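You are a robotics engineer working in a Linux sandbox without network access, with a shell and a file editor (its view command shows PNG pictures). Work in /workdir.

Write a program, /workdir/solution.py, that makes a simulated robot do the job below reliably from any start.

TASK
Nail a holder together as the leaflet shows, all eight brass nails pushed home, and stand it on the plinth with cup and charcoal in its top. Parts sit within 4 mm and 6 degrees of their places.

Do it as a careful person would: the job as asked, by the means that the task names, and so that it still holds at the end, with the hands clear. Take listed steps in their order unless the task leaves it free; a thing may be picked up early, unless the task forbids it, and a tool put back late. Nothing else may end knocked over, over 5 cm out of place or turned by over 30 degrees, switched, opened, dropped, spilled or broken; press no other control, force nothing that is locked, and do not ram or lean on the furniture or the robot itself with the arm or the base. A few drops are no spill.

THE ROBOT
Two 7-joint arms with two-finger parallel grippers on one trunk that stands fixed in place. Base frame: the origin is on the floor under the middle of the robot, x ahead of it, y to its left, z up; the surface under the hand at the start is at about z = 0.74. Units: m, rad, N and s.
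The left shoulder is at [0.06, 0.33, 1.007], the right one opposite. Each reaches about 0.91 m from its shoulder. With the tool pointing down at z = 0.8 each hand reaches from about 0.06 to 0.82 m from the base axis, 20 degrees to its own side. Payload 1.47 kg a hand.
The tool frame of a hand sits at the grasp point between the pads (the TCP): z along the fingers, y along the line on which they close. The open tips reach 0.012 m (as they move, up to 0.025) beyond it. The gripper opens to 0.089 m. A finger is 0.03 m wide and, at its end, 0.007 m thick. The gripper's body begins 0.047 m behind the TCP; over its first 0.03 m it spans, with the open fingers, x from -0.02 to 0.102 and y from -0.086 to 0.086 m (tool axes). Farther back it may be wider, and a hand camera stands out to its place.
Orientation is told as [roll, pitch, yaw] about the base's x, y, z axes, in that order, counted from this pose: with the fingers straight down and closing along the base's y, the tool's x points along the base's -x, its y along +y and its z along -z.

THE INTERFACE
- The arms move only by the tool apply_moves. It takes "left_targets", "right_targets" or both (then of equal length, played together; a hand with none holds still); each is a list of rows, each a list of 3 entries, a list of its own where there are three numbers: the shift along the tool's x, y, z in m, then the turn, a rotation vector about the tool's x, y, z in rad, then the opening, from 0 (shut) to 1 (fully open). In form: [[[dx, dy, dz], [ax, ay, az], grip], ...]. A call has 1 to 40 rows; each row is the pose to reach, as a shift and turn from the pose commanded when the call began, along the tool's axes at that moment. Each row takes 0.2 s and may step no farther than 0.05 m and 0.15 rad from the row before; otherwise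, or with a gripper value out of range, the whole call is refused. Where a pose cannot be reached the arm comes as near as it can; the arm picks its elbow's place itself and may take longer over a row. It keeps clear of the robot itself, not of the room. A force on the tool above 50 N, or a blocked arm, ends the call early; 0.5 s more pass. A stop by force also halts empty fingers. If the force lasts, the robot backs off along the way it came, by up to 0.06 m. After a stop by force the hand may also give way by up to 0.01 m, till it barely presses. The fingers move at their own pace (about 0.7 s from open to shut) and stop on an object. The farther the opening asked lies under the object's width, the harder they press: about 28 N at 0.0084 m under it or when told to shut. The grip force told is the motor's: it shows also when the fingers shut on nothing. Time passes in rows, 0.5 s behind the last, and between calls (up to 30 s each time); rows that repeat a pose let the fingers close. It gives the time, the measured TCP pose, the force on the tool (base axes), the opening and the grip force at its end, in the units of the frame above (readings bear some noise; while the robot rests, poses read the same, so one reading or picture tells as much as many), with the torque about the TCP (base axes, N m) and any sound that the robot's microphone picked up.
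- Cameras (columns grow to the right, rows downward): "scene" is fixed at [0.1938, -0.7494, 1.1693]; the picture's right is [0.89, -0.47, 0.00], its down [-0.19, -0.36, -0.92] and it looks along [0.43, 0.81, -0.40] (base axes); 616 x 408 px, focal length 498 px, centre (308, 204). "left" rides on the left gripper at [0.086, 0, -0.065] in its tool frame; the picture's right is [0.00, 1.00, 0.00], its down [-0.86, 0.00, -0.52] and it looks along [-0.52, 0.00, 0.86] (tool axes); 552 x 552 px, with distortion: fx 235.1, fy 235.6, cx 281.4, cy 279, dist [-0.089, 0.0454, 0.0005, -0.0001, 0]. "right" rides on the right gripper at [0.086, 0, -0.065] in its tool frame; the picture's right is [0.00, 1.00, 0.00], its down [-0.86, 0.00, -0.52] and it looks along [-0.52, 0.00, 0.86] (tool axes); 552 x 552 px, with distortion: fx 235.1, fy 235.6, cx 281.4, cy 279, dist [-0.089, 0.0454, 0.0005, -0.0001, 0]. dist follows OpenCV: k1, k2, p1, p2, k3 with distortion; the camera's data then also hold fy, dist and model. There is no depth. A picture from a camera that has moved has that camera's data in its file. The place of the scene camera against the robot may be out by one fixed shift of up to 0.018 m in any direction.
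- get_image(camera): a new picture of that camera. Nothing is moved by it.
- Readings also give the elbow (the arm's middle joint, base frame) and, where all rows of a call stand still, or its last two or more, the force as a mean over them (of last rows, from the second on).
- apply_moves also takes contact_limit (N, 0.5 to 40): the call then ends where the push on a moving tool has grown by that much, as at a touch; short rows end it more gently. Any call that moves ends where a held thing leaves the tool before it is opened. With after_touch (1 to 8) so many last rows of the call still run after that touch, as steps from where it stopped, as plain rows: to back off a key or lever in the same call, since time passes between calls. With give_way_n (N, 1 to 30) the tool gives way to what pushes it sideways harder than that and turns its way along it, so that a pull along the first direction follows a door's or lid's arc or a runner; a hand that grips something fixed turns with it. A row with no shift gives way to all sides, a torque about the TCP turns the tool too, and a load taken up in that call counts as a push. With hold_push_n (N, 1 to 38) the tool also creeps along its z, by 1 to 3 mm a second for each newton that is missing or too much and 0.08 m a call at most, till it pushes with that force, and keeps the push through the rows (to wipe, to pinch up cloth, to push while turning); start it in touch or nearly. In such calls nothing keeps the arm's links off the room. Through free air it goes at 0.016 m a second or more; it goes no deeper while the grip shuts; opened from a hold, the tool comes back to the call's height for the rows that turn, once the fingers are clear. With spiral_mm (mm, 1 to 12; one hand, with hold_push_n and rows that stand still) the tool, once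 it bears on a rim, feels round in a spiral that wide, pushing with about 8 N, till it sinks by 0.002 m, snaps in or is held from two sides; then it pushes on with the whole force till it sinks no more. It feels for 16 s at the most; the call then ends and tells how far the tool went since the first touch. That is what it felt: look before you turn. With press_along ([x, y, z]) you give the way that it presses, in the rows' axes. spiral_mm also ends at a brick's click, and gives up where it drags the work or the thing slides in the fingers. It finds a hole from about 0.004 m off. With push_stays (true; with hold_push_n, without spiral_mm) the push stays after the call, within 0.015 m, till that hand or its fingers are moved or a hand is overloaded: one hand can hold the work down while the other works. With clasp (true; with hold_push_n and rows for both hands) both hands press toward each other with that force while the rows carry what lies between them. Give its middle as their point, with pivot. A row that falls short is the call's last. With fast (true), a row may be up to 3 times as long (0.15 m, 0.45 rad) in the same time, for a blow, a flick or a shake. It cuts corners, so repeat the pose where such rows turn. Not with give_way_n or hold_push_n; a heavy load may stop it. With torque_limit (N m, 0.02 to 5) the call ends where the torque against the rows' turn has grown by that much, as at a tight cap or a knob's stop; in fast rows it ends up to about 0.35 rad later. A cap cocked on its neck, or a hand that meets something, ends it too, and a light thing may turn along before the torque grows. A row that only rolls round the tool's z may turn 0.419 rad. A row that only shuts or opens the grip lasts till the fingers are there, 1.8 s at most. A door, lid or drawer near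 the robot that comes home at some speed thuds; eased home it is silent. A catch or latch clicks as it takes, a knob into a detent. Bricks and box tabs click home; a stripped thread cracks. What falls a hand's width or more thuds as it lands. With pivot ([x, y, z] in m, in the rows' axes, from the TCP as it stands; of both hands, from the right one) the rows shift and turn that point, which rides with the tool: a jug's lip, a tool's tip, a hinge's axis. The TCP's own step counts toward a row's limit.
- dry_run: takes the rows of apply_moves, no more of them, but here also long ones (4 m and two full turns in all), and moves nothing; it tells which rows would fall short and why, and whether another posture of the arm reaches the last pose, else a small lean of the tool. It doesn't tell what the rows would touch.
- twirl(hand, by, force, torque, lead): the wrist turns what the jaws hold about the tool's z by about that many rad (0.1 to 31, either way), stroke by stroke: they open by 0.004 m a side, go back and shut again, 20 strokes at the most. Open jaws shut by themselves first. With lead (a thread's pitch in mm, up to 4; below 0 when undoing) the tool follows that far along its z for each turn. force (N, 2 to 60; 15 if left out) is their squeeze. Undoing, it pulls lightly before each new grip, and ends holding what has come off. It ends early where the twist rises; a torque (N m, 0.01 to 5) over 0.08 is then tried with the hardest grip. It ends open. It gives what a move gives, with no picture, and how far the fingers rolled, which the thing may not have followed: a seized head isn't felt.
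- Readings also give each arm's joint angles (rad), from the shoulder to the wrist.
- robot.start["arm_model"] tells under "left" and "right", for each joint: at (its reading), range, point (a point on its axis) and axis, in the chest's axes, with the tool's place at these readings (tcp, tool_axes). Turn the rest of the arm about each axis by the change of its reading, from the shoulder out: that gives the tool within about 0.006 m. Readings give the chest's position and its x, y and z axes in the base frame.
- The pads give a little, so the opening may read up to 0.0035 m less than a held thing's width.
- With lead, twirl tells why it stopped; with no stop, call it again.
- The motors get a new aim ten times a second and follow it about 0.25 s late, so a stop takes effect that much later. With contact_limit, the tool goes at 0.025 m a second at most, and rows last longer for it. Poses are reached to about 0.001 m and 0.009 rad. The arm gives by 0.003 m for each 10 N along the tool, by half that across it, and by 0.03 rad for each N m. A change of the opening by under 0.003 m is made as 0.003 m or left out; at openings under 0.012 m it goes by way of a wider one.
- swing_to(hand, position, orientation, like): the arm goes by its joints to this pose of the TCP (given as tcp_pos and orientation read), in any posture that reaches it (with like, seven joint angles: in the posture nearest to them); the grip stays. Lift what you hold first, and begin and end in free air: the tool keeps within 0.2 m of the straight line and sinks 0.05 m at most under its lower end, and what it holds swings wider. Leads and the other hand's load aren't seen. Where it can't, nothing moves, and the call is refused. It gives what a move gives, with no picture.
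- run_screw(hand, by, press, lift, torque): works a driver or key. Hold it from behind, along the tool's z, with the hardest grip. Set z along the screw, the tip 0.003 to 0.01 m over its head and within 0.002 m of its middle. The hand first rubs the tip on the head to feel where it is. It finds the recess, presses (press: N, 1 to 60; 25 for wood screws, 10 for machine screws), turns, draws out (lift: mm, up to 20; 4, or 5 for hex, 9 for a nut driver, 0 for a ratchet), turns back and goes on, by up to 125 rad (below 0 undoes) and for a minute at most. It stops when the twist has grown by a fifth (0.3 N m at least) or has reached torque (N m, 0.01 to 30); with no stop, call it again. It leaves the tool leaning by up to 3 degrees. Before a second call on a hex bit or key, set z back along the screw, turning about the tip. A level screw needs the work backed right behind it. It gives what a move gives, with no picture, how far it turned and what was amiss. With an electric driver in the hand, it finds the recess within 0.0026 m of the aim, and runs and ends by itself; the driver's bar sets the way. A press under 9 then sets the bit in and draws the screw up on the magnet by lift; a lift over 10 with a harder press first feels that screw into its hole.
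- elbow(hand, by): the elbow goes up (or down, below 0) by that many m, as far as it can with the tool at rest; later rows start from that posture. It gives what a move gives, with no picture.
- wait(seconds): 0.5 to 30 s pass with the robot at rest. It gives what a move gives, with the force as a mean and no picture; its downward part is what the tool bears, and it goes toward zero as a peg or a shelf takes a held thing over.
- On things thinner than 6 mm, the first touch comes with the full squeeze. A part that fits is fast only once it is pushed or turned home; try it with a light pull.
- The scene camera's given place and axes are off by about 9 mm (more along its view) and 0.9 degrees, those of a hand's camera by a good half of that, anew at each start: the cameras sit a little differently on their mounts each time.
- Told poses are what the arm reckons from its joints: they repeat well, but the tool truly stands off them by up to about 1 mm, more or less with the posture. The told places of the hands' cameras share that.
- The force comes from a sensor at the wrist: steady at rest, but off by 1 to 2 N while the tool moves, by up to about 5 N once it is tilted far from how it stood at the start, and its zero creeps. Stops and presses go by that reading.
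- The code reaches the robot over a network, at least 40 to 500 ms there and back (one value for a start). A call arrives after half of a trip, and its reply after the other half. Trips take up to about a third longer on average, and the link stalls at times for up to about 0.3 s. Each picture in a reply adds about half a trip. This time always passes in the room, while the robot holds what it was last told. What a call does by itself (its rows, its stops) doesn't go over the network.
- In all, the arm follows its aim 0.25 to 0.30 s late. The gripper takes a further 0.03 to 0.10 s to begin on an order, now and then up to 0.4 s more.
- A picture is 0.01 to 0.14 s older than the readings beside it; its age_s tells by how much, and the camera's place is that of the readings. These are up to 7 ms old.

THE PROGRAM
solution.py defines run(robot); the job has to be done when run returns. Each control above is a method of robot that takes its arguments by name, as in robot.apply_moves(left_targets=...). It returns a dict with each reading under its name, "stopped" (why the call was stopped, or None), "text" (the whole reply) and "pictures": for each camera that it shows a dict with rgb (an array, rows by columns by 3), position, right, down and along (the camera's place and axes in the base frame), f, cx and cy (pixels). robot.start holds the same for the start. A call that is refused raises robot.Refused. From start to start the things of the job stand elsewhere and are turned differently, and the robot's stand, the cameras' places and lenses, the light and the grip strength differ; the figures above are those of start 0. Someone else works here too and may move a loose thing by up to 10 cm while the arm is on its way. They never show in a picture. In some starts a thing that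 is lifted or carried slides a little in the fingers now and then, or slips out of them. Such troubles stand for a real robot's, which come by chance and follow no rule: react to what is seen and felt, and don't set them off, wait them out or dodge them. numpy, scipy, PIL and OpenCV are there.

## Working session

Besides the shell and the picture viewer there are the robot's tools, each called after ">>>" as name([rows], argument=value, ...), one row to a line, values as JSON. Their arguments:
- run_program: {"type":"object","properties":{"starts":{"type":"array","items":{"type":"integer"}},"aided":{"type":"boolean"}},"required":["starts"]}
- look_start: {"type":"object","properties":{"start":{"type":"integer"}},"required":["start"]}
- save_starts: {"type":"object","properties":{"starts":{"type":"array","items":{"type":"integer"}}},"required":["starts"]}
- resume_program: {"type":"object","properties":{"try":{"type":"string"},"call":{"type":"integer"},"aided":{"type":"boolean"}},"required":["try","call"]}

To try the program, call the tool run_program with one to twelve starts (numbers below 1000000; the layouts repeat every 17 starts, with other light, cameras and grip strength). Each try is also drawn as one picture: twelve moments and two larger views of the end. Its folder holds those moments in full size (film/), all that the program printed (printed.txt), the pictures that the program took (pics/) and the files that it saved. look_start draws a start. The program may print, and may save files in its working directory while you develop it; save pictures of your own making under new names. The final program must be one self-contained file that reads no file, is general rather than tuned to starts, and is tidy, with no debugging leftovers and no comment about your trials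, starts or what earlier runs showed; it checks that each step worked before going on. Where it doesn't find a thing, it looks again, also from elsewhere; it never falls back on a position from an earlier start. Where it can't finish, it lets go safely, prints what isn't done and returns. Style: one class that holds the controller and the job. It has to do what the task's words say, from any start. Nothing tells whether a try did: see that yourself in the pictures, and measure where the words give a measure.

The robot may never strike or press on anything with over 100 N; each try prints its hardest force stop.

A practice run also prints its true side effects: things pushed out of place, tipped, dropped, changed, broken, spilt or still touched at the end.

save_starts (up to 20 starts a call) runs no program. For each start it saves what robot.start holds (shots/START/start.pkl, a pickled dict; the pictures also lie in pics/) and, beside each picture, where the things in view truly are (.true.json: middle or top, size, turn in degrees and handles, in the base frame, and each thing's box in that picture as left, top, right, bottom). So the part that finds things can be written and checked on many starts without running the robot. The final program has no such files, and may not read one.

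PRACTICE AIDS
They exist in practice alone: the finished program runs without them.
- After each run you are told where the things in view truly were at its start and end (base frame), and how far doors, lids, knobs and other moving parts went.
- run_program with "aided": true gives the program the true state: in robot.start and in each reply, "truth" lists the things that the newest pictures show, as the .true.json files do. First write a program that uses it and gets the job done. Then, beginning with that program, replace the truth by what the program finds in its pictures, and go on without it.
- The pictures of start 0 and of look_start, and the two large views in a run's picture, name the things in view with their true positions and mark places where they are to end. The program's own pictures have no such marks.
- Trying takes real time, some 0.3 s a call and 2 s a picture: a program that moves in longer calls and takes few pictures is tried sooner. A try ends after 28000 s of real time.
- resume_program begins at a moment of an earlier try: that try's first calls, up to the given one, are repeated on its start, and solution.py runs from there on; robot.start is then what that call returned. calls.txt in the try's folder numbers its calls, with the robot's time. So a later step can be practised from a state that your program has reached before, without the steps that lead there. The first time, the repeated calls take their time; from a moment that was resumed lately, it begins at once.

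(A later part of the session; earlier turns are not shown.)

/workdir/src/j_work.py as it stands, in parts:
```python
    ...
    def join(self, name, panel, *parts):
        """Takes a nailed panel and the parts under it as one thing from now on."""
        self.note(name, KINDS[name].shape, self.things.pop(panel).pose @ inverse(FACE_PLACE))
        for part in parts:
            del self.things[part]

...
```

```bash
cd /workdir && cat > dev/pecks.py <<'EOF'
import sys,re,glob
for f in sorted(glob.glob('/workdir/runs/%s*/log.txt'%sys.argv[1])):
    out=[];cur=None
    for l in open(f):
        if ' hole [' in l: v=[float(x) for x in re.findall(r'-?[\d.]+',l.split('hole')[1])]; cur='h(%.1f %.1f %.2f)'%(v[0],v[1],v[3]); seq=[]
        elif cur is None: continue
        elif 'peck again' in l: cur+=' '+'/'.join(seq[-1:])+' |'; seq=[]
        elif ' peck [' in l: cur+=' .'
        elif '   press' in l: v=l.split('press')[1].replace('[',' ').replace(']',' ').split(); seq.append('%.1f@%.0f'%(float(v[0]),float(v[4])))
        elif 'heard: snap' in l: seq.append('S')
        elif 'pushed to' in l: cur+=' '+' '.join(s for s in seq if not s.endswith(('@0','@1','@-0','@-1'))); seq=[]
        elif 'pressed to' in l: out.append(cur+' => '+('S ' if 'S' in seq else '')+l.split('pressed to')[1].split()[0][:4]); cur=None
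    print(f.split('/')[-2]); print('\n'.join('  '+o for o in out))
EOF
python3 dev/pecks.py 028
```

```text
028_start31
  h(-0.5 0.2 0.24) . 4.0@4 2.4@7 2.4@5 1.4@8 -0.6@10 S => 4.25
  h(-0.6 -0.1 0.23) . 7.1@2 4.5@3 3.0@6 1.9@8 1.9@4 0.9@7 -0.2@9 => S 4.40
  h(-0.5 0.1 0.26) . 9.2@4 5.2@3 4.4@5 3.5@7 3.3@4 3.2@7 2.8@10 2.0@12 -0.4@13 => S 3.62
  h(-0.7 -0.4 0.24) . 8.9@4 5.5@3 4.2@6 3.5@7 3.5@3 3.2@7 2.1@9 1.5@11 -0.5@13 => S 3.49
  h(-0.6 0.3 0.19) . 3.8@2 2.5@6 0.9@7 0.5@3 0.1@7 => S 3.43
  h(-0.6 0.0 0.20) . 8.8@3 5.4@3 4.1@5 2.6@7 2.6@4 2.6@8 1.8@10 -0.6@10 => S 4.00
  h(-0.8 0.2 0.35) . 9.3@3 6.2@3 4.7@5 3.7@7 3.7@4 3.3@7 3.0@9 1.9@12 -0.4@12 => S 3.95
  h(-0.2 0.1 0.27) . 4.7@4 2.7@6 1.9@7 1.8@3 1.8@7 0.2@7 => S 4.52
028_start32
  h(-0.7 0.2 0.38) . 9.3@4 5.4@2 4.5@5 3.3@7 3.2@4 3.2@8 2.3@11 S -0.6@12 => 3.62
  h(-0.8 0.2 0.38) . 4.3@4 3.0@7 3.0@5 2.2@7 -0.5@8 => S 4.09
  h(-0.8 0.0 0.34) . 7.6@2 4.8@3 3.6@5 2.3@8 2.3@2 2.2@7 1.7@10 -0.2@11 => S 4.43
  h(-0.6 -0.0 0.32) . 7.4@2 4.6@3 3.6@6 2.2@7 2.3@2 2.1@6 1.8@9 -0.5@10 => S 4.21
  h(-0.7 0.2 0.21) . 7.2@9 | 6.7@9 | 6.3@8 | 6.4@8 | 6.1@9 | 6.4@10 | 6.5@9 | 6.1@9 | 6.2@9 | 8.4@3 3.3@4 3.0@7 3.0@4 2.5@8 1.7@11 0.1@13 => S 3.26
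  h(-0.7 -0.0 0.39) . 3.3@4 2.0@8 1.9@4 1.9@8 -0.5@8 => S 3.98
  h(-1.0 0.4 0.30) . 8.8@2 5.4@2 4.5@5 3.8@8 4.0@4 4.0@7 3.2@9 1.9@11 0.3@12 => S 4.22
  h(-0.6 -0.1 0.36) . 7.7@2 4.6@2 3.3@5 2.7@6 2.6@2 2.6@6 1.9@9 -0.7@9 => S 3.58
028_start33
  h(-0.8 0.2 0.38) . 7.0@2 4.3@3 3.0@6 2.3@7 2.1@4 1.3@7 -0.4@8 => S 4.77
  h(-0.9 0.1 0.35) . 6.8@8 | 8.2@4 4.4@3 3.6@7 3.5@5 2.6@7 1.7@9 0.8@13 0.7@18 => S 5.10
  h(-0.7 0.1 0.32) . 3.7@4 2.4@5 1.1@7 1.1@2 1.0@6 -0.0@7 => S 4.98
  h(-0.6 0.1 0.35) . 6.5@3 4.3@4 3.1@6 1.8@8 1.8@4 1.1@7 0.5@8 => S 5.08
  h(-0.7 -0.0 0.34) . 8.7@3 5.5@2 4.3@5 2.8@6 1.6@9 1.5@5 1.4@9 -0.2@10 => S 4.09
  h(-0.6 -0.0 0.26) . 8.9@3 5.9@3 4.6@5 3.0@7 3.1@5 2.8@8 1.8@9 -1.2@8 S => 4.76
  h(-0.9 0.2 0.34) . 7.2@2 5.0@3 3.9@4 2.9@6 1.7@8 1.7@6 1.7@9 -0.5@10 => S 3.68
  h(-0.7 0.1 0.37) . 7.3@2 4.8@2 3.4@5 2.3@7 2.4@5 2.4@9 1.6@12 0.5@13 0.4@17 => S 5.04
028_start34
  h(-0.6 0.1 0.26) . 3.7@4 2.5@7 2.5@5 1.5@9 -0.6@8 S => 3.22
  h(-0.6 0.0 0.26) . 9.0@4 5.6@2 4.2@6 3.0@8 3.0@5 2.6@9 1.8@12 S -0.7@11 => 3.31
  h(-0.4 0.4 0.21) . 9.0@4 4.9@2 3.8@6 2.8@8 2.8@5 2.6@9 1.6@11 S -2.0@10 => 3.47
  h(-0.7 0.1 0.19) . 7.0@2 4.2@4 3.0@6 2.1@8 2.1@5 1.6@9 S -1.3@9 => 3.24
  h(-0.7 0.3 0.28) . 8.9@4 5.8@3 4.1@5 2.9@8 3.0@4 2.8@8 1.7@11 S -2.6@8 => 2.73
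  h(-0.8 -0.1 0.29) . 7.9@3 4.8@4 3.8@6 3.7@4 2.4@8 0.1@8 => S 3.23
  h(-0.9 0.3 0.31) . 6.7@8 | 6.7@8 | 8.0@4 4.3@3 3.6@5 2.6@8 2.6@4 2.1@7 1.5@8 S -1.7@8 => 3.08
  h(-0.6 -0.2 0.28) . 7.8@4 5.1@3 3.6@5 2.2@8 2.2@3 2.1@6 -0.1@8 => S 2.85
028_start35
  h(-0.9 0.1 0.37) . 7.6@2 4.6@3 3.3@5 2.0@8 2.0@4 1.7@9 S -1.3@7 => 4.22
  h(-0.8 0.1 0.26) . 7.4@3 5.1@3 3.7@5 2.6@10 2.4@7 1.5@12 -1.4@14 => S 4.22
  h(-0.9 0.3 0.27) . 9.0@4 5.6@3 4.6@5 2.7@8 2.8@5 2.8@8 2.1@11 0.5@12 => S 3.79
  h(-0.5 0.2 0.31) . 8.7@4 5.6@3 3.8@5 2.9@7 2.9@4 2.6@8 1.9@10 S -1.4@10 => 3.69
  h(-0.9 0.0 0.36) . 3.9@3 2.7@7 2.5@5 1.6@8 -0.3@8 => S 3.52
  h(-0.9 -0.2 0.36) . 9.1@3 6.2@2 4.5@5 3.0@8 2.9@5 2.4@9 1.2@12 -1.5@12 => S 3.70
  h(-0.6 0.3 0.22) . 8.1@2 4.7@3 3.6@4 2.6@8 2.4@4 2.1@7 0.7@9 0.7@13 0.6@17 => S 3.82
  h(-0.6 -0.1 0.24) . 9.0@3 5.7@2 4.2@5 2.9@7 3.0@5 2.8@8 2.1@10 0.6@12 -0.5@15 => S 3.96
028_start36
  h(-0.7 -0.1 0.35) . 4.2@5 2.6@7 2.6@5 1.2@9 S -1.5@11 => 3.68
  h(-0.8 0.1 0.39) . 5.1@3 3.2@5 1.9@8 1.9@5 0.1@8 => S 3.74
  h(-0.7 -0.0 0.46) . 7.1@2 4.8@4 3.5@6 3.6@5 2.5@7 -0.4@7 => S 4.21
  h(-0.5 -0.1 0.35) . 9.0@4 5.5@2 4.0@5 2.8@9 2.8@6 2.3@10 S -1.2@8 => 3.72
  h(-0.8 0.1 0.31) . 8.4@4 4.8@3 3.4@5 2.6@8 2.5@5 1.8@9 0.3@10 => S 2.44
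  h(-0.6 0.1 0.31) . 7.6@2 5.4@2 3.8@6 2.1@8 2.3@5 2.1@9 S -1.5@8 => 2.94
028_start37
  h(-0.7 0.1 0.37) . 4.0@4 2.8@6 0.6@8 0.5@5 -0.2@9 => S 4.44
  h(-0.7 0.2 0.34) . 4.6@4 2.8@6 2.7@4 2.1@8 -0.6@9 => S 4.40
  h(-0.8 -0.0 0.34) . 9.2@3 6.2@3 4.5@4 3.6@7 3.6@4 3.0@8 2.2@10 1.5@12 S -1.3@11 => 4.67
  h(-0.6 0.2 0.37) . 7.4@2 4.9@2 3.8@4 2.6@7 2.7@3 2.7@7 2.0@9 -0.6@9 => S 4.50
  h(-0.8 0.2 0.41) . 7.3@2 4.6@3 3.4@5 2.2@7 2.1@3 2.1@6 2.0@10 -1.0@10 => S 3.37
  h(-0.9 0.1 0.42) . 8.4@4 5.7@4 3.9@4 3.4@9 2.8@5 2.2@10 1.0@11 0.5@16 => S 4.31
  h(-0.7 0.1 0.35) . 9.1@3 5.5@2 3.9@3 3.4@6 3.4@4 2.9@7 2.1@9 1.6@11 S -1.2@11 => 3.96
  h(-0.6 -0.0 0.36) . . . 4.7@4 3.3@5 2.0@6 0.6@8 0.8@2 0.8@5 0.7@9 0.6@11 0.5@15 => S 4.45
028_start38
  h(-0.6 0.2 0.24) . 7.8@3 5.8@3 3.7@6 2.3@9 2.3@6 1.9@10 S -1.4@8 => 3.88
  h(-0.9 -0.1 0.31) . 4.1@5 2.7@7 2.7@5 1.4@7 S -0.7@9 => 4.27
  h(-0.9 0.0 0.31) . 8.7@2 6.0@3 4.5@5 3.3@8 3.3@6 2.8@9 1.8@12 -0.2@12 => S 3.77
  h(-0.9 -0.1 0.28) . 6.8@3 4.7@3 2.9@6 2.8@4 1.3@7 S -0.8@7 => 4.13
  h(-0.8 0.2 0.27) . 7.3@9 | 6.9@9 | 6.7@6 | 6.3@6 | 6.4@3 3.6@3 3.0@7 2.7@5 1.9@7 0.9@10 -1.7@10 => S 3.60
  h(-0.8 -0.1 0.29) . 8.9@3 5.8@3 3.3@5 2.6@8 2.8@5 2.5@8 1.7@12 S -1.7@11 => 3.76
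  h(-0.9 0.2 0.33) . 9.4@3 5.8@2 4.2@6 3.5@7 3.4@3 3.3@7 2.4@9 1.6@11 -0.7@12 => S 3.90
028_start39
  h(-0.8 0.0 0.21) . 7.0@2 4.6@3 2.8@5 1.1@7 1.1@7 -0.2@10 => S 4.39
  h(-0.7 -0.1 0.36) . 8.7@4 5.7@3 3.6@7 3.5@7 2.4@10 0.2@12 => S 4.39
  h(-0.8 0.2 0.37) . 9.4@4 5.4@3 4.4@6 4.4@4 3.4@7 2.4@9 0.7@11 -0.0@16 => S 4.53
  h(-0.6 -0.1 0.35) . 3.2@5 2.2@8 2.2@5 0.6@7 -0.7@10 => S 4.44
  h(-0.9 0.2 0.22) . 7.1@2 4.8@3 3.8@6 1.1@8 0.8@5 -0.1@9 => S 3.99
  h(-0.9 0.1 0.20) . 4.1@5 2.6@6 0.7@8 0.7@2 0.6@8 0.5@11 => S 4.28
  h(-0.7 0.1 0.26) . 7.1@3 4.3@4 3.1@7 3.1@4 2.7@8 0.8@10 0.7@13 0.6@18 => S 5.21
028_start40
  h(-0.9 0.4 0.21) . 4.4@4 3.0@6 1.0@8 0.9@2 0.8@6 0.8@10 0.7@15 0.9@20 => S 5.05
  h(-0.6 -0.0 0.29) . 7.7@3 5.0@3 3.0@6 3.0@7 2.0@10 -0.6@11 => S 3.45
  h(-0.6 0.1 0.35) . 9.1@3 5.3@3 3.6@5 2.9@8 2.7@5 2.3@9 1.3@12 1.0@15 0.9@20 => S 3.85
  h(-0.4 -0.3 0.31) . 4.0@5 2.7@6 2.7@5 1.0@8 -0.5@11 S => 2.68
  h(-0.3 0.2 0.31) . 6.6@7 | 6.3@9 | 6.1@8 | 5.5@9 | 5.4@5 5.0@7 5.2@5 4.9@9 4.7@13 2.7@14 0.5@15 => 11.7
  h(0.8 -3.9 0.10) . 2.7@5 2.6@11 2.7@4 2.7@10 2.7@14 2.4@19 => 4.09
  h(-0.8 0.1 0.29) . 7.0@10 | 6.7@10 | 6.6@9 | 6.3@10 | 6.1@3 3.5@3 2.2@6 0.5@9 0.5@4 0.0@8 => S 4.03
  h(-0.8 0.0 0.33) . 8.4@3 4.4@2 3.5@5 1.9@8 1.9@3 2.0@8 0.9@12 -0.1@14 => S 3.74
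  h(-0.8 0.1 0.33) . 4.6@3 3.2@5 1.9@8 1.9@2 1.7@6 1.1@11 1.0@14 1.0@17 => S 4.24
  h(-0.7 -0.2 0.38) . 9.2@3 5.7@2 4.3@5 3.0@8 3.2@5 3.0@10 2.0@12 0.2@13 => S 3.76
028_start41
  h(-0.6 0.3 0.28) . 7.4@2 4.5@3 3.9@5 2.3@10 2.3@7 1.8@11 S -1.3@10 => 4.17
  h(-0.8 0.1 0.28) . 7.1@3 4.4@5 3.1@6 2.9@5 1.7@8 S -0.8@9 => 3.94
  h(-1.0 0.3 0.31) . 3.7@4 2.7@6 2.4@4 1.6@7 -0.0@8 => S 4.80
  h(-0.7 -0.2 0.27) . 8.3@4 5.5@3 3.6@5 2.6@7 2.4@6 2.0@10 1.5@12 -1.5@11 => S 4.08
  h(-0.8 0.2 0.31) . 6.1@2 4.5@3 3.4@6 2.5@8 2.3@3 2.2@8 1.9@11 S -1.6@10 => 3.42
  h(-0.9 0.1 0.32) . 4.1@3 2.9@6 1.9@8 1.9@3 1.8@8 -0.1@9 => S 3.90
  h(-0.4 -0.0 0.35) . 4.0@4 2.7@6 2.0@8 1.8@4 1.6@8 -0.2@8 => S 4.18
  h(-0.7 -0.2 0.29) . 7.3@2 4.2@2 2.9@5 1.4@7 1.4@2 1.2@6 1.3@11 1.2@15 1.2@20 => S 2.94
028_start42
  h(-0.7 0.0 0.28) . 6.8@2 4.6@5 2.5@7 2.5@6 1.9@8 -0.7@9 => S 4.03
  h(-0.9 0.2 0.27) . 7.1@3 4.4@4 2.9@6 1.7@9 1.7@2 1.7@6 -0.2@8 => S 3.70
  h(-0.7 0.2 0.30) . 8.4@3 4.6@2 3.5@5 2.4@8 2.3@3 2.3@6 1.9@11 S -0.9@10 => 3.61
  h(-1.1 0.0 0.27) . 7.2@2 4.8@3 3.8@6 3.0@7 3.0@3 2.8@7 0.6@9 S -1.0@10 => 4.17
```

```bash
cd /workdir && wc -l src/*.py && cat src/a_math.py src/b_shape.py src/c_parts.py
```

```text
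   164 src/a_math.py
   143 src/b_shape.py
   141 src/c_parts.py
   222 src/d_view.py
   104 src/e_fallen.py
   152 src/e_nail.py
   140 src/e_ways.py
   405 src/f_job.py
   133 src/g_find.py
   127 src/h_handle.py
   243 src/i_carry.py
   199 src/j_work.py
  2173 total
import contextlib
import functools
import itertools
from types import SimpleNamespace

import cv2
import numpy as np
from scipy.linalg import orth
from scipy.ndimage import distance_transform_edt, map_coordinates
from scipy.optimize import differential_evolution
from scipy.sparse.csgraph import dijkstra
from scipy.spatial import ConvexHull
from scipy.spatial.distance import cdist
from scipy.spatial.transform import Rotation

MM = 0.001
DEG = np.pi / 180
LEFT, RIGHT = "left", "right"
OTHER = {LEFT: RIGHT, RIGHT: LEFT}
SIDE = {LEFT: 1, RIGHT: -1}


# Poses are 4 x 4 matrices.

def shift(x=0.0, y=0.0, z=0.0):
    pose = np.eye(4)
    pose[:3, 3] = x, y, z
    return pose


def at_mm(x=0.0, y=0.0, z=0.0):
    return shift(x * MM, y * MM, z * MM)


def turn(x=0.0, y=0.0, z=0.0):
    pose = np.eye(4)
    pose[:3, :3] = cv2.Rodrigues(np.array([x, y, z], float))[0]
    return pose


def turn_between(a, b):
    return turn(*unit(np.cross(a, b)) * np.arccos(np.clip(np.dot(a, b), -1, 1)))


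def inverse(pose):
    out = np.eye(4)
    out[:3, :3] = pose[:3, :3].T
    out[:3, 3] = -pose[:3, 3] @ pose[:3, :3]
    return out


def rotvec(pose):
    return Rotation.from_matrix(pose[:3, :3]).as_rotvec()


def carry(pose, points):
    return np.asarray(points, float) @ pose[:3, :3].T + pose[:3, 3]


def placed(pose, position):
    out = pose.copy()
    out[:3, 3] = position
    return out


def heading(pose):
    return np.arctan2(pose[1, 0], pose[0, 0])


def norm(v):
    return np.linalg.norm(v, axis=-1)


def unit(v):
    return v / np.maximum(norm(v), 1e-12)[..., None]


def dot(a, b):
    return (a * b).sum(-1)


def wrap(angle):
    return (angle + np.pi) % (2 * np.pi) - np.pi


DOWN, OVER, ON_EDGE = turn(y=np.pi), turn(x=np.pi), turn(x=np.pi / 2)


# Arm kinematics, from the model that the robot tells.

def arm_from(model, chest):
    tool = np.eye(4)
    tool[:3, :3] = Rotation.from_matrix(np.transpose(model["tool_axes"])).as_matrix()
    tool[:3, 3] = model["tcp"]
    return SimpleNamespace(at=np.array(model["at"]), range=np.array(model["range"]), tool=chest @ tool,
                           point=carry(chest, model["point"]), axis=unit(np.array(model["axis"]) @ chest[:3, :3].T))


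def hinge(arm, joint, angles):
    """The motions of one joint turned by each of the angles."""
    out = np.tile(np.eye(4), (len(angles), 1, 1))
    skew = np.cross(np.eye(3), arm.axis[joint])
    out[:, :3, :3] += np.sin(angles)[:, None, None] * skew + (1 - np.cos(angles))[:, None, None] * (skew @ skew)
    out[:, :3, 3] = arm.point[joint] - out[:, :3, :3] @ arm.point[joint]
    return out


def each(motions, point):
    return motions[:, :3, :3] @ point + motions[:, :3, 3]


def forward(arm, postures):
    """Tool poses, elbows and wrists for rows of joint angles."""
    change = np.atleast_2d(postures) - arm.at
    chain = list(itertools.accumulate((hinge(arm, j, change[:, j]) for j in range(7)), np.matmul))
    return chain[6] @ arm.tool, each(chain[2], arm.point[3]), each(chain[3], arm.point[4])


def longest(arm):
    return norm(arm.point[3] - arm.point[0]) + norm(arm.point[4] - arm.point[3])


def overreach(arm, pose):
    """By how much the arm is too short for a pose."""
    wrist, shoulder = carry(inverse(arm.tool), arm.point[4]), carry(inverse(pose), arm.point[0])
    return np.hypot(norm(shoulder[:2]) - norm(wrist[:2]), shoulder[2] - wrist[2]) - longest(arm)


def angle_about(axis, a, b):
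    return np.arctan2(dot(np.cross(a, b), axis), dot(a, b) - dot(a, axis) * dot(b, axis))


def two_hinges(first, second, a, b, branch):
    """Angles about two axes at right angles that take a to b, and whether there are any."""
    along_first, along_second = dot(b, first), dot(a, second)
    rest = dot(b, b) - along_first ** 2 - along_second ** 2
    between = (along_first[:, None] * first + along_second[:, None] * second
               + (branch * np.sqrt(np.maximum(rest, 0)))[:, None] * np.cross(first, second))
    return angle_about(first, between, b), angle_about(second, a, between), rest >= 0


def postures_for(arm, pose, count=180):
    """Rows of joint angles that reach the pose, spread over the arm's self-motion."""
    shoulder, elbow, wrist = arm.point[0], arm.point[3], arm.point[4]
    last = np.linspace(*arm.range[6], count) - arm.at[6]
    six = pose @ inverse(arm.tool) @ hinge(arm, 6, -last)
    upper, fore = shoulder - elbow, wrist - elbow
    cosine = (dot(upper, upper) + dot(fore, fore) - norm(each(six, wrist) - shoulder) ** 2) / (2 * norm(upper) * norm(fore))
    pick = np.repeat(np.flatnonzero(abs(cosine) < 1), 4)
    if not len(pick):
        return np.zeros((0, 7))
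    six, q = six[pick], np.zeros((len(pick), 7))
    bend = angle_about(arm.axis[3], upper, fore)
    q[:, 6], q[:, 3] = last[pick], np.sign(bend) * np.arccos(cosine[pick]) - bend
    q[:, 5], q[:, 4], good = two_hinges(-arm.axis[5], -arm.axis[4], each(hinge(arm, 3, -q[:, 3]), shoulder) - wrist,
                                        each(np.linalg.inv(six), shoulder) - wrist, np.resize([1, 1, -1, -1], len(q)))
    ball = (six @ hinge(arm, 5, -q[:, 5]) @ hinge(arm, 4, -q[:, 4]) @ hinge(arm, 3, -q[:, 3]))[:, :3, :3]
    q[:, 0], q[:, 1], _ = two_hinges(arm.axis[0], arm.axis[1], np.tile(arm.axis[2], (len(q), 1)),
                                     ball @ arm.axis[2], np.resize([1, -1], len(q)))
    rest = (hinge(arm, 1, -q[:, 1]) @ hinge(arm, 0, -q[:, 0]))[:, :3, :3] @ ball
    q[:, 2] = angle_about(arm.axis[2], arm.axis[1], rest @ arm.axis[1])
    middle = arm.range.mean(1)
    q = wrap(q + arm.at - middle) + middle
    return q[good & (q > arm.range[:, 0]).all(1) & (q < arm.range[:, 1]).all(1)]


# Shapes: corners, edges with the normals of their two faces, and convex solids as rows of planes.

def convex(corners):
    corners = np.array(corners, float) * MM
    hull = ConvexHull(corners)
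    edges, faces = [], []
    for i, neighbours in enumerate(hull.neighbors):
        for k, j in enumerate(neighbours):
            if j > i and hull.equations[i, :3] @ hull.equations[j, :3] < 0.96:
                edges.append(np.delete(hull.simplices[i], k))
                faces.append(hull.equations[[i, j], :3])
    return SimpleNamespace(corners=corners, edges=np.array(edges), faces=np.array(faces),
                           solids=[np.unique(hull.equations.round(5), axis=0)])


def box(x, y, z):
    return convex(list(itertools.product(x, y, z)))


def ring(outline, face):
    """The edges of a closed outline that runs anticlockwise round its material; face is 1 on top, -1 below."""
    corners = np.array(outline, float) * MM
    index = np.arange(len(corners))
    outward = unit(np.cross(np.roll(corners, -1, 0) - corners, [0, 0, 1]))
    return SimpleNamespace(corners=corners, edges=np.c_[index, np.roll(index, -1)], solids=[],
                           faces=np.stack([outward, np.tile([0.0, 0.0, face], (len(index), 1))], 1))


def filling(shape):
    """The same body without edges."""
    return SimpleNamespace(corners=shape.corners, edges=shape.edges[:0], faces=shape.faces[:0], solids=shape.solids)


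def union(*shapes):
    first = np.cumsum([0] + [len(s.corners) for s in shapes])
    return SimpleNamespace(corners=np.vstack([s.corners for s in shapes]),
                           edges=np.vstack([s.edges + n for s, n in zip(shapes, first)]),
                           faces=np.vstack([s.faces for s in shapes]), solids=sum((s.solids for s in shapes), []))


def joined(*parts):
    """Parts as one body, without the seams."""
    def bare(part):
        keep = gap_to(part.corners[part.edges].mean(1), union(*[p for p in parts if p is not part]).solids) > 0.6 * MM
        return SimpleNamespace(corners=part.corners, edges=part.edges[keep], faces=part.faces[keep], solids=part.solids)

    return union(*map(bare, parts))


def solids_at(shape, pose):
    back = inverse(pose)
    return [planes @ back for planes in shape.solids]


def moved(shape, pose):
    return SimpleNamespace(corners=carry(pose, shape.corners), edges=shape.edges,
                           faces=shape.faces @ pose[:3, :3].T, solids=solids_at(shape, pose))


def edge_samples(shape, spacing=3 * MM):
    """Points along the edges, with the edges' directions and faces."""
    start, end = shape.corners[shape.edges[:, 0]], shape.corners[shape.edges[:, 1]]
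    counts = np.round(norm(end - start) / spacing).astype(int)
    edge = np.repeat(np.arange(len(counts)), counts)
    part = np.concatenate([(np.arange(n) + 0.7) / (n + 0.4) for n in counts])[:, None]
    return SimpleNamespace(points=start[edge] * (1 - part) + end[edge] * part, along=unit(end - start)[edge],
                           faces=shape.faces[edge], edge=edge, part=part)


def hidden(eye, points, solids):
    """Which points have a solid between themselves and the eye."""
    out = np.zeros(len(points), bool)
    rays = points - eye
    for planes in solids:
        height, rate = planes[:, :3] @ eye + planes[:, 3] + 0.3 * MM, planes[:, :3] @ rays.T
        crossing = -height[:, None] / np.where(abs(rate) < 1e-12, 1e-12, rate)
        out |= np.where(rate <= -1e-12, crossing, 0).max(0) < np.where(rate > -1e-12, crossing, 1).min(0)
    return out


def grown(solids, margin):
    return [planes - [0, 0, 0, margin] for planes in solids]


def gap_to(points, solids):
    """A lower bound of each point's distance from the solids."""
    columns, out = np.vstack([points.reshape(-1, 3).T, np.ones(points.size // 3)]), np.full(points.size // 3, np.inf)
    for planes in solids:
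        out = np.minimum(out, (planes @ columns).max(0))
    return out.reshape(points.shape[:-1])


def tip_reach(width):
    """How far the finger tips stand beyond the TCP at an opening."""
    return np.sqrt(0.055 ** 2 - (width / 2 - 0.0085) ** 2) - 0.0298


def hand_shape(width, margin=0.0):
    """Fingers, knuckles and body of a hand, in its tool frame."""
    half, tip, m = width / 2 / MM, tip_reach(width) / MM, margin / MM
    parts = [convex([(x * a, y * b, z) for x, y, z in ((25 + m, 52 + m, m - 46), (37 + m, 52 + m, -150))
                     for a in (-1, 1) for b in (-1, 1)])]
    for side in (-1, 1):
        parts.append(box((-16 - m, 16 + m), (side * (half - m), side * (half + 7 + m)), (tip - 55, tip + m)))
        parts.append(box((-9 - m, 9 + m), (side * half, side * (half + 14 + m)), (tip - 55, tip - 11 + m)))
        parts.append(convex([(x, side * y, z) for x in (-17 - m, 17 + m) for y, z in (
            (half - m, tip - 42 + m), (half + 19 + m, tip - 42 + m), (half * 0.8 + 52 + m, tip - 64 - half / 3 + m),
            (half * 0.8 + 52 + m, -85), (10, -85))]))
    return union(*parts)


@functools.lru_cache(None)
def whole_hand(width_mm):
    """A hand with its camera, its cable and the wrist."""
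    return union(hand_shape(width_mm * MM), box((-62, -30), (-20, 20), (-123, -77)), box((30, 116), (-22, 22), (-122, -57)),
                 convex([(55 * np.cos(a), 55 * np.sin(a), z) for a in np.arange(8) * np.pi / 4 for z in (-150, -330)]))


def filled(corners):
    """Points all over a convex body."""
    pairs = np.array(list(itertools.combinations(corners, 2)))
    return np.vstack([corners] + [pairs[:, 0] * part + pairs[:, 1] * (1 - part) for part in (0.25, 0.5, 0.75)])


@functools.lru_cache(None)
def hand_probes(width_mm):
    """Points that stand for the hand in its tool frame, and the room that each needs."""
    half, tip = width_mm / 2, tip_reach(width_mm * MM) / MM
    bodies = [(3, [(x * a, 50 * b, z) for x, z in ((20, -47), (23, -77)) for a in (-1, 1) for b in (-1, 0, 1)]),
              (3, [(x * a, y * b, z) for x, y, z in ((27, 49, -95), (37, 42, -150)) for a in (-1, 1) for b in (-1, 1)]),
              (2, list(itertools.product((-56, -35), (-16, 16), (-118, -80.5))))]
    for side in (-1, 1):
        bodies += [(0, [(a * x, side * y, z) for a in (-1, 1) for y in (half, half + 7) for x, z in ((13, tip), (15.5, tip - 4))]),
                   (0.5, list(itertools.product((-15.5, 15.5), (side * half, side * (half + 7)), (tip - 42, tip - 8)))),
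                   (0.5, list(itertools.product((-9, 9), [side * (half + 13)], (tip - 42, tip - 10)))),
                   (3, [(a * x, side * y, z) for a in (-1, 1) for x, y, z in (
                       (16, half + 2, tip - 42), (16, half + 18, tip - 42), (9, half * 0.8 + 51, tip - 59 - half / 2.5))])]
    groups = [(room, filled(np.array(corners, float))) for room, corners in bodies]
    groups += [(24, [(89, 0, -82)]), (14, [(70, 0, -100), (52, 0, -112)]), (54, [(0, 0, z) for z in (-170, -210, -250)])]
    return (np.vstack([points for _, points in groups]) * MM,
            np.concatenate([np.full(len(points), room) for room, points in groups]) * MM)


# The things, in mm. Panels, holder and bays have x toward the wide end, y across the holder and z up as they lie in the jig.

THICK = 7.5
FLARE, RISE = 0.083, 0.062
HOLE_X = 50


def half_width(x):
    return 41.6 + FLARE * x


def half_depth(x):
    return 28.2 + RISE * x


def slab(outline, low, high, fillings):
    top, bottom = ring([(x, y, high) for x, y in outline], 1), ring([(x, y, low) for x, y in outline], -1)
    faces = np.stack([top.faces[:, 0], np.roll(top.faces[:, 0], 1, 0)], 1)
    sharp = np.flatnonzero(dot(faces[:, 0], faces[:, 1]) < 0.9)
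    uprights = SimpleNamespace(corners=np.vstack([top.corners, bottom.corners]), edges=np.c_[sharp, sharp + len(outline)],
                               faces=faces[sharp], solids=[])
    return union(top, bottom, uprights, *[filling(convex([(x, y, z) for x, y in part for z in (low, high)])) for part in fillings])


def panel_shape(end, half, horn, notch, narrow, wide):
    side = [(notch - end, -narrow), (-end, horn - half(-end)), (-end, -half(-end)),
            (end, -half(end)), (end, horn - half(end)), (end - notch, -wide)]
    middle = [(x, s * half(x)) for x in (notch - end, end - notch) for s in (-1, 1)]
    return slab(side + [(x, -y) for x, y in side[::-1]], -THICK / 2, THICK / 2,
                [middle, side[1:5], [(x, -y) for x, y in side[1:5]]])


def jig_shape():
    def wall(x):
        return half_width(x) + 0.7

    parts = [ring([(-106, -149.4, 12), (88, -149.4, 12), (88, 149.4, 12), (-106, 149.4, 12)], 1),
             filling(box((-106, 88), (-149.4, 149.4), (0, 12)))]
    for y0, floor in ((75, 33.7), (-75, 21.4)):
        parts.append(convex([(x, y0 + s * (wall(x) + 10), z) for x in (-88, 88) for s in (-1, 1) for z in (12, floor - RISE * x)]))
        for s, (e, inner) in itertools.product((-1, 1), ((-1, 27.2), (1, 40.2))):
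            def profile(x, thickness):
                low, top = floor - RISE * x, 97.4 + RISE * x
                return (0, low), (thickness, low), (thickness, top), (2.3, top), (0, top - 2.9)

            parts.append(convex([(x, y0 + s * (wall(x) + d), z) for x in (e * 63.6, e * 88) for d, z in profile(x, 10)]))
            parts.append(convex([(e * (80 + d), y0 + s * y, z) for y in (inner, wall(e * 80)) for d, z in profile(e * 84, 8)]))
    parts.append(convex([(x, 75 + s * (33.2 + FLARE * x - d), z - RISE * x) for x in (-48.9, 48.9) for s in (-1, 1)
                         for d, z in ((0, 33.7), (0, 59.9), (2.9, 64.8))]))
    for e in (-1, 1):
        parts.append(convex([(e * x, 75 + s * wall(e * x), 33.7 - RISE * e * 80 + z) for s in (-1, 1)
                             for x, z in ((77, 0), (82.1, 0), (82.1, 13.4), (80, 13.4), (77, 7.6))]))
    return union(*parts)


def plinth_shape():
    half = [(46, -46), (46, -24.4), (39, -15.8), (39, 15.8), (46, 24.4), (46, 46)]
    base = slab(half + [(-x, -y) for x, y in half], 0, 17.5,
                [list(itertools.product(x, y)) for x, y in (((-39, 39), (-46, 46)), ((-46, 46), (24, 46)), ((-46, 46), (-46, -24)))])
    return union(base, convex([(a * (22 - d), b * (26 - d), z) for a in (-1, 1) for b in (-1, 1)
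                               for d, z in ((0, 17.5), (0, 36.8), (2.7, 41.5))]))


def cup_shape():
    def rim(x, y, z):
        half = [(x, 4 - y), (x, y - 4), (x - 4, y), (4 - x, y)]
        return [(a, b, z) for a, b in half] + [(-a, -b, z) for a, b in half]

    top, foot = rim(28.2, 35.5, 40), rim(23.8, 30.4, 0)
    walls = [[(x * k, y * k, z) for x, y, z in (top[i], top[i - 1], foot[i], foot[i - 1]) for k in (0.975, 1)] for i in range(8)]
    return union(ring(top, 1), ring(foot, -1), ring(rim(23.2, 29.6, 0.8), 1),
                 *[filling(convex(wall)) for wall in walls + [foot + rim(23.8, 30.4, 0.8)]],
                 *[box((s * 28.2, s * 42), (-19, 19), (39.3, 40.1)) for s in (-1, 1)])


def circle(radius, count):
    return [(radius * np.cos(a), radius * np.sin(a)) for a in np.arange(count) * 2 * np.pi / count]


def mouths(outline, *poses):
    """The edges of an opening at each pose in the upper face of a part, and likewise in its lower face."""
    edges = ring([(x, y, 0) for x, y in outline], 1)
    edges.faces[:, 0] = edges.faces[:, 1]
    return union(*[moved(edges, side @ pose) for pose in poses for side in (np.eye(4), OVER)])


KEYHOLE = [(-18.3, 0), (-13.5, 9), (-7, 13.6), (-3, 11), (7.5, 13.5), (15, 11.5), (21, 6.3), (23.4, 0)]
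HOLES = np.array([(x, s * (half_width(x) - THICK / 2), THICK / 2) for x in (-HOLE_X, HOLE_X) for s in (-1, 1)]) * MM
FACE_PANEL = union(panel_shape(79, half_width, 6.4, 12.9, 15.5, 26.7), mouths(circle(1.4, 8), *[shift(*hole) for hole in HOLES]),
                   mouths(KEYHOLE + [(x, -y) for x, y in KEYHOLE[-2:0:-1]], at_mm(z=THICK / 2)))
SIDE_PANEL = union(moved(panel_shape(75.7, half_depth, 4.8, 10, 9.7, 17.5), ON_EDGE),
                   mouths(circle(1.4, 8), *[at_mm(x, 0, half_depth(x)) for x in (-HOLE_X, HOLE_X)]))
JIG, PLINTH, CUP = jig_shape(), plinth_shape(), cup_shape()
CHARCOAL = slab(circle(16.7, 16), -8, 8, [circle(16.7, 16)])
NAIL_BLOCK = box((-40, 40), (-75, 75), (0, 13))
SLOTTED_BLOCK = box((-50, 50), (-42, 42), (0, 28))
RACK = box((-43, 43), (-110, 110), (0, 19.5))
STANDS = {"rack": (RACK, "keyhole panel"), "slotted block": (SLOTTED_BLOCK, "side panel")}
LEAFLET = union(convex([(x, y, z) for y in (-211, 211) for x, z in ((0, 1), (148, 265), (151, 264), (3, 0))]),
                filling(convex([(x, y, z) for y in (-200, 200) for x, z in ((3, 0), (149, 262), (153, 262), (195, 0))])))

# The table top round the jig, which is screwed to it, and what borders on it: the wall and the next bench.
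TABLE_TOP = 0.74
TABLE = np.array([(-0.23, -0.52), (0.3, 0.46)])
HANDY = 0.42, -0.08
BORDERS = union(box((295, 400), (-900, 900), (0, 900)), box((-300, 300), (550, 900), (0, 60)), box((-300, 300), (720, 900), (0, 280)))

# Places: the panels in the holder, the holder in the bays and on the plinth, the cup in the holder, the charcoal in the cup.
SIDE_PLACES = [shift(y=s * (half_width(0) - THICK / 2) * MM) @ turn(z=s * np.arctan(FLARE)) for s in (-1, 1)]
FACE_PLACE = shift(z=(half_depth(0) + THICK / 2) * MM) @ turn(y=-np.arctan(RISE))
BAY_A, BAY_B = shift(0, 75 * MM, 62 * MM), shift(0, -75 * MM, 62 * MM)
ON_PLINTH = shift(z=96.5 * MM) @ turn(y=-90 * DEG)
CUP_PLACE = turn(y=90 * DEG) @ shift(z=(66 - 39.3) * MM)
CHARCOAL_PLACE = shift(z=12.5 * MM)
SIDES = union(*[moved(SIDE_PANEL, place) for place in SIDE_PLACES])
TROUGH = joined(SIDES, moved(FACE_PANEL, FACE_PLACE))
HOLDER = joined(TROUGH, moved(FACE_PANEL, OVER @ FACE_PLACE))

# How the loose things rest, above the table top.
SIDE_REST = shift(z=40.3 * MM) @ turn(y=-np.arctan(RISE))
FACE_REST = shift(z=23.6 * MM)
CHARCOAL_REST = shift(z=8 * MM)

# The hands.
WIDE_OPEN = 0.0888
LIMB = convex([(x, y, z) for x, y in circle(55, 8) for z in (-35, 360)])
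EYE = np.array([0.086, 0, -0.065])
SIGHT = unit(np.array([-0.3, 0, 1]))
AROUND = np.array([(x, y, 0) for x, y in circle(15 * MM, 6)])

# A nail as balls (x, y, z, radius), with its origin in the middle of the head and z toward the point.
NAIL_LENGTH, HEAD_RADIUS, HEAD_HALF = 20 * MM, 4.5 * MM, 2 * MM
NAIL_POINT = np.array([0, 0, NAIL_LENGTH])
NAIL_BALLS = np.array([(0, 0, z, min(1.05, 0.3 * (20 - z))) for z in np.linspace(2.5, 19, 18)] + [(0, 0, 0.2, 2.1)]
                      + [(x, y, 1.1, 1.5) for x, y in circle(3.15, 14)] + [(x, y, 0.3, 1.9) for x, y in circle(2.1, 7)]) * MM
NAIL = union(convex([(x, y, z) for x, y in circle(4.5, 12) for z in (-1.5, 2)]), box((-1, 1), (-1, 1), (2, 20)))
LYING_NAILS = [turn(z=yaw * DEG) @ turn(y=90 * DEG) @ at_mm(z=-along) for yaw in range(0, 360, 12) for along in (0, 3, 8)]
SPIRAL = [np.sqrt(k) * MM * np.array([0.8 * np.cos(2.4 * k - 2.4), 0.5 * np.sin(2.4 * k - 2.4)]) for k in (*range(10), 0)]
UPRIGHT_NAILS = [at_mm(x, y, -2.5) for x in (-4, 0, 4) for y in (-4, 0, 4)]
```

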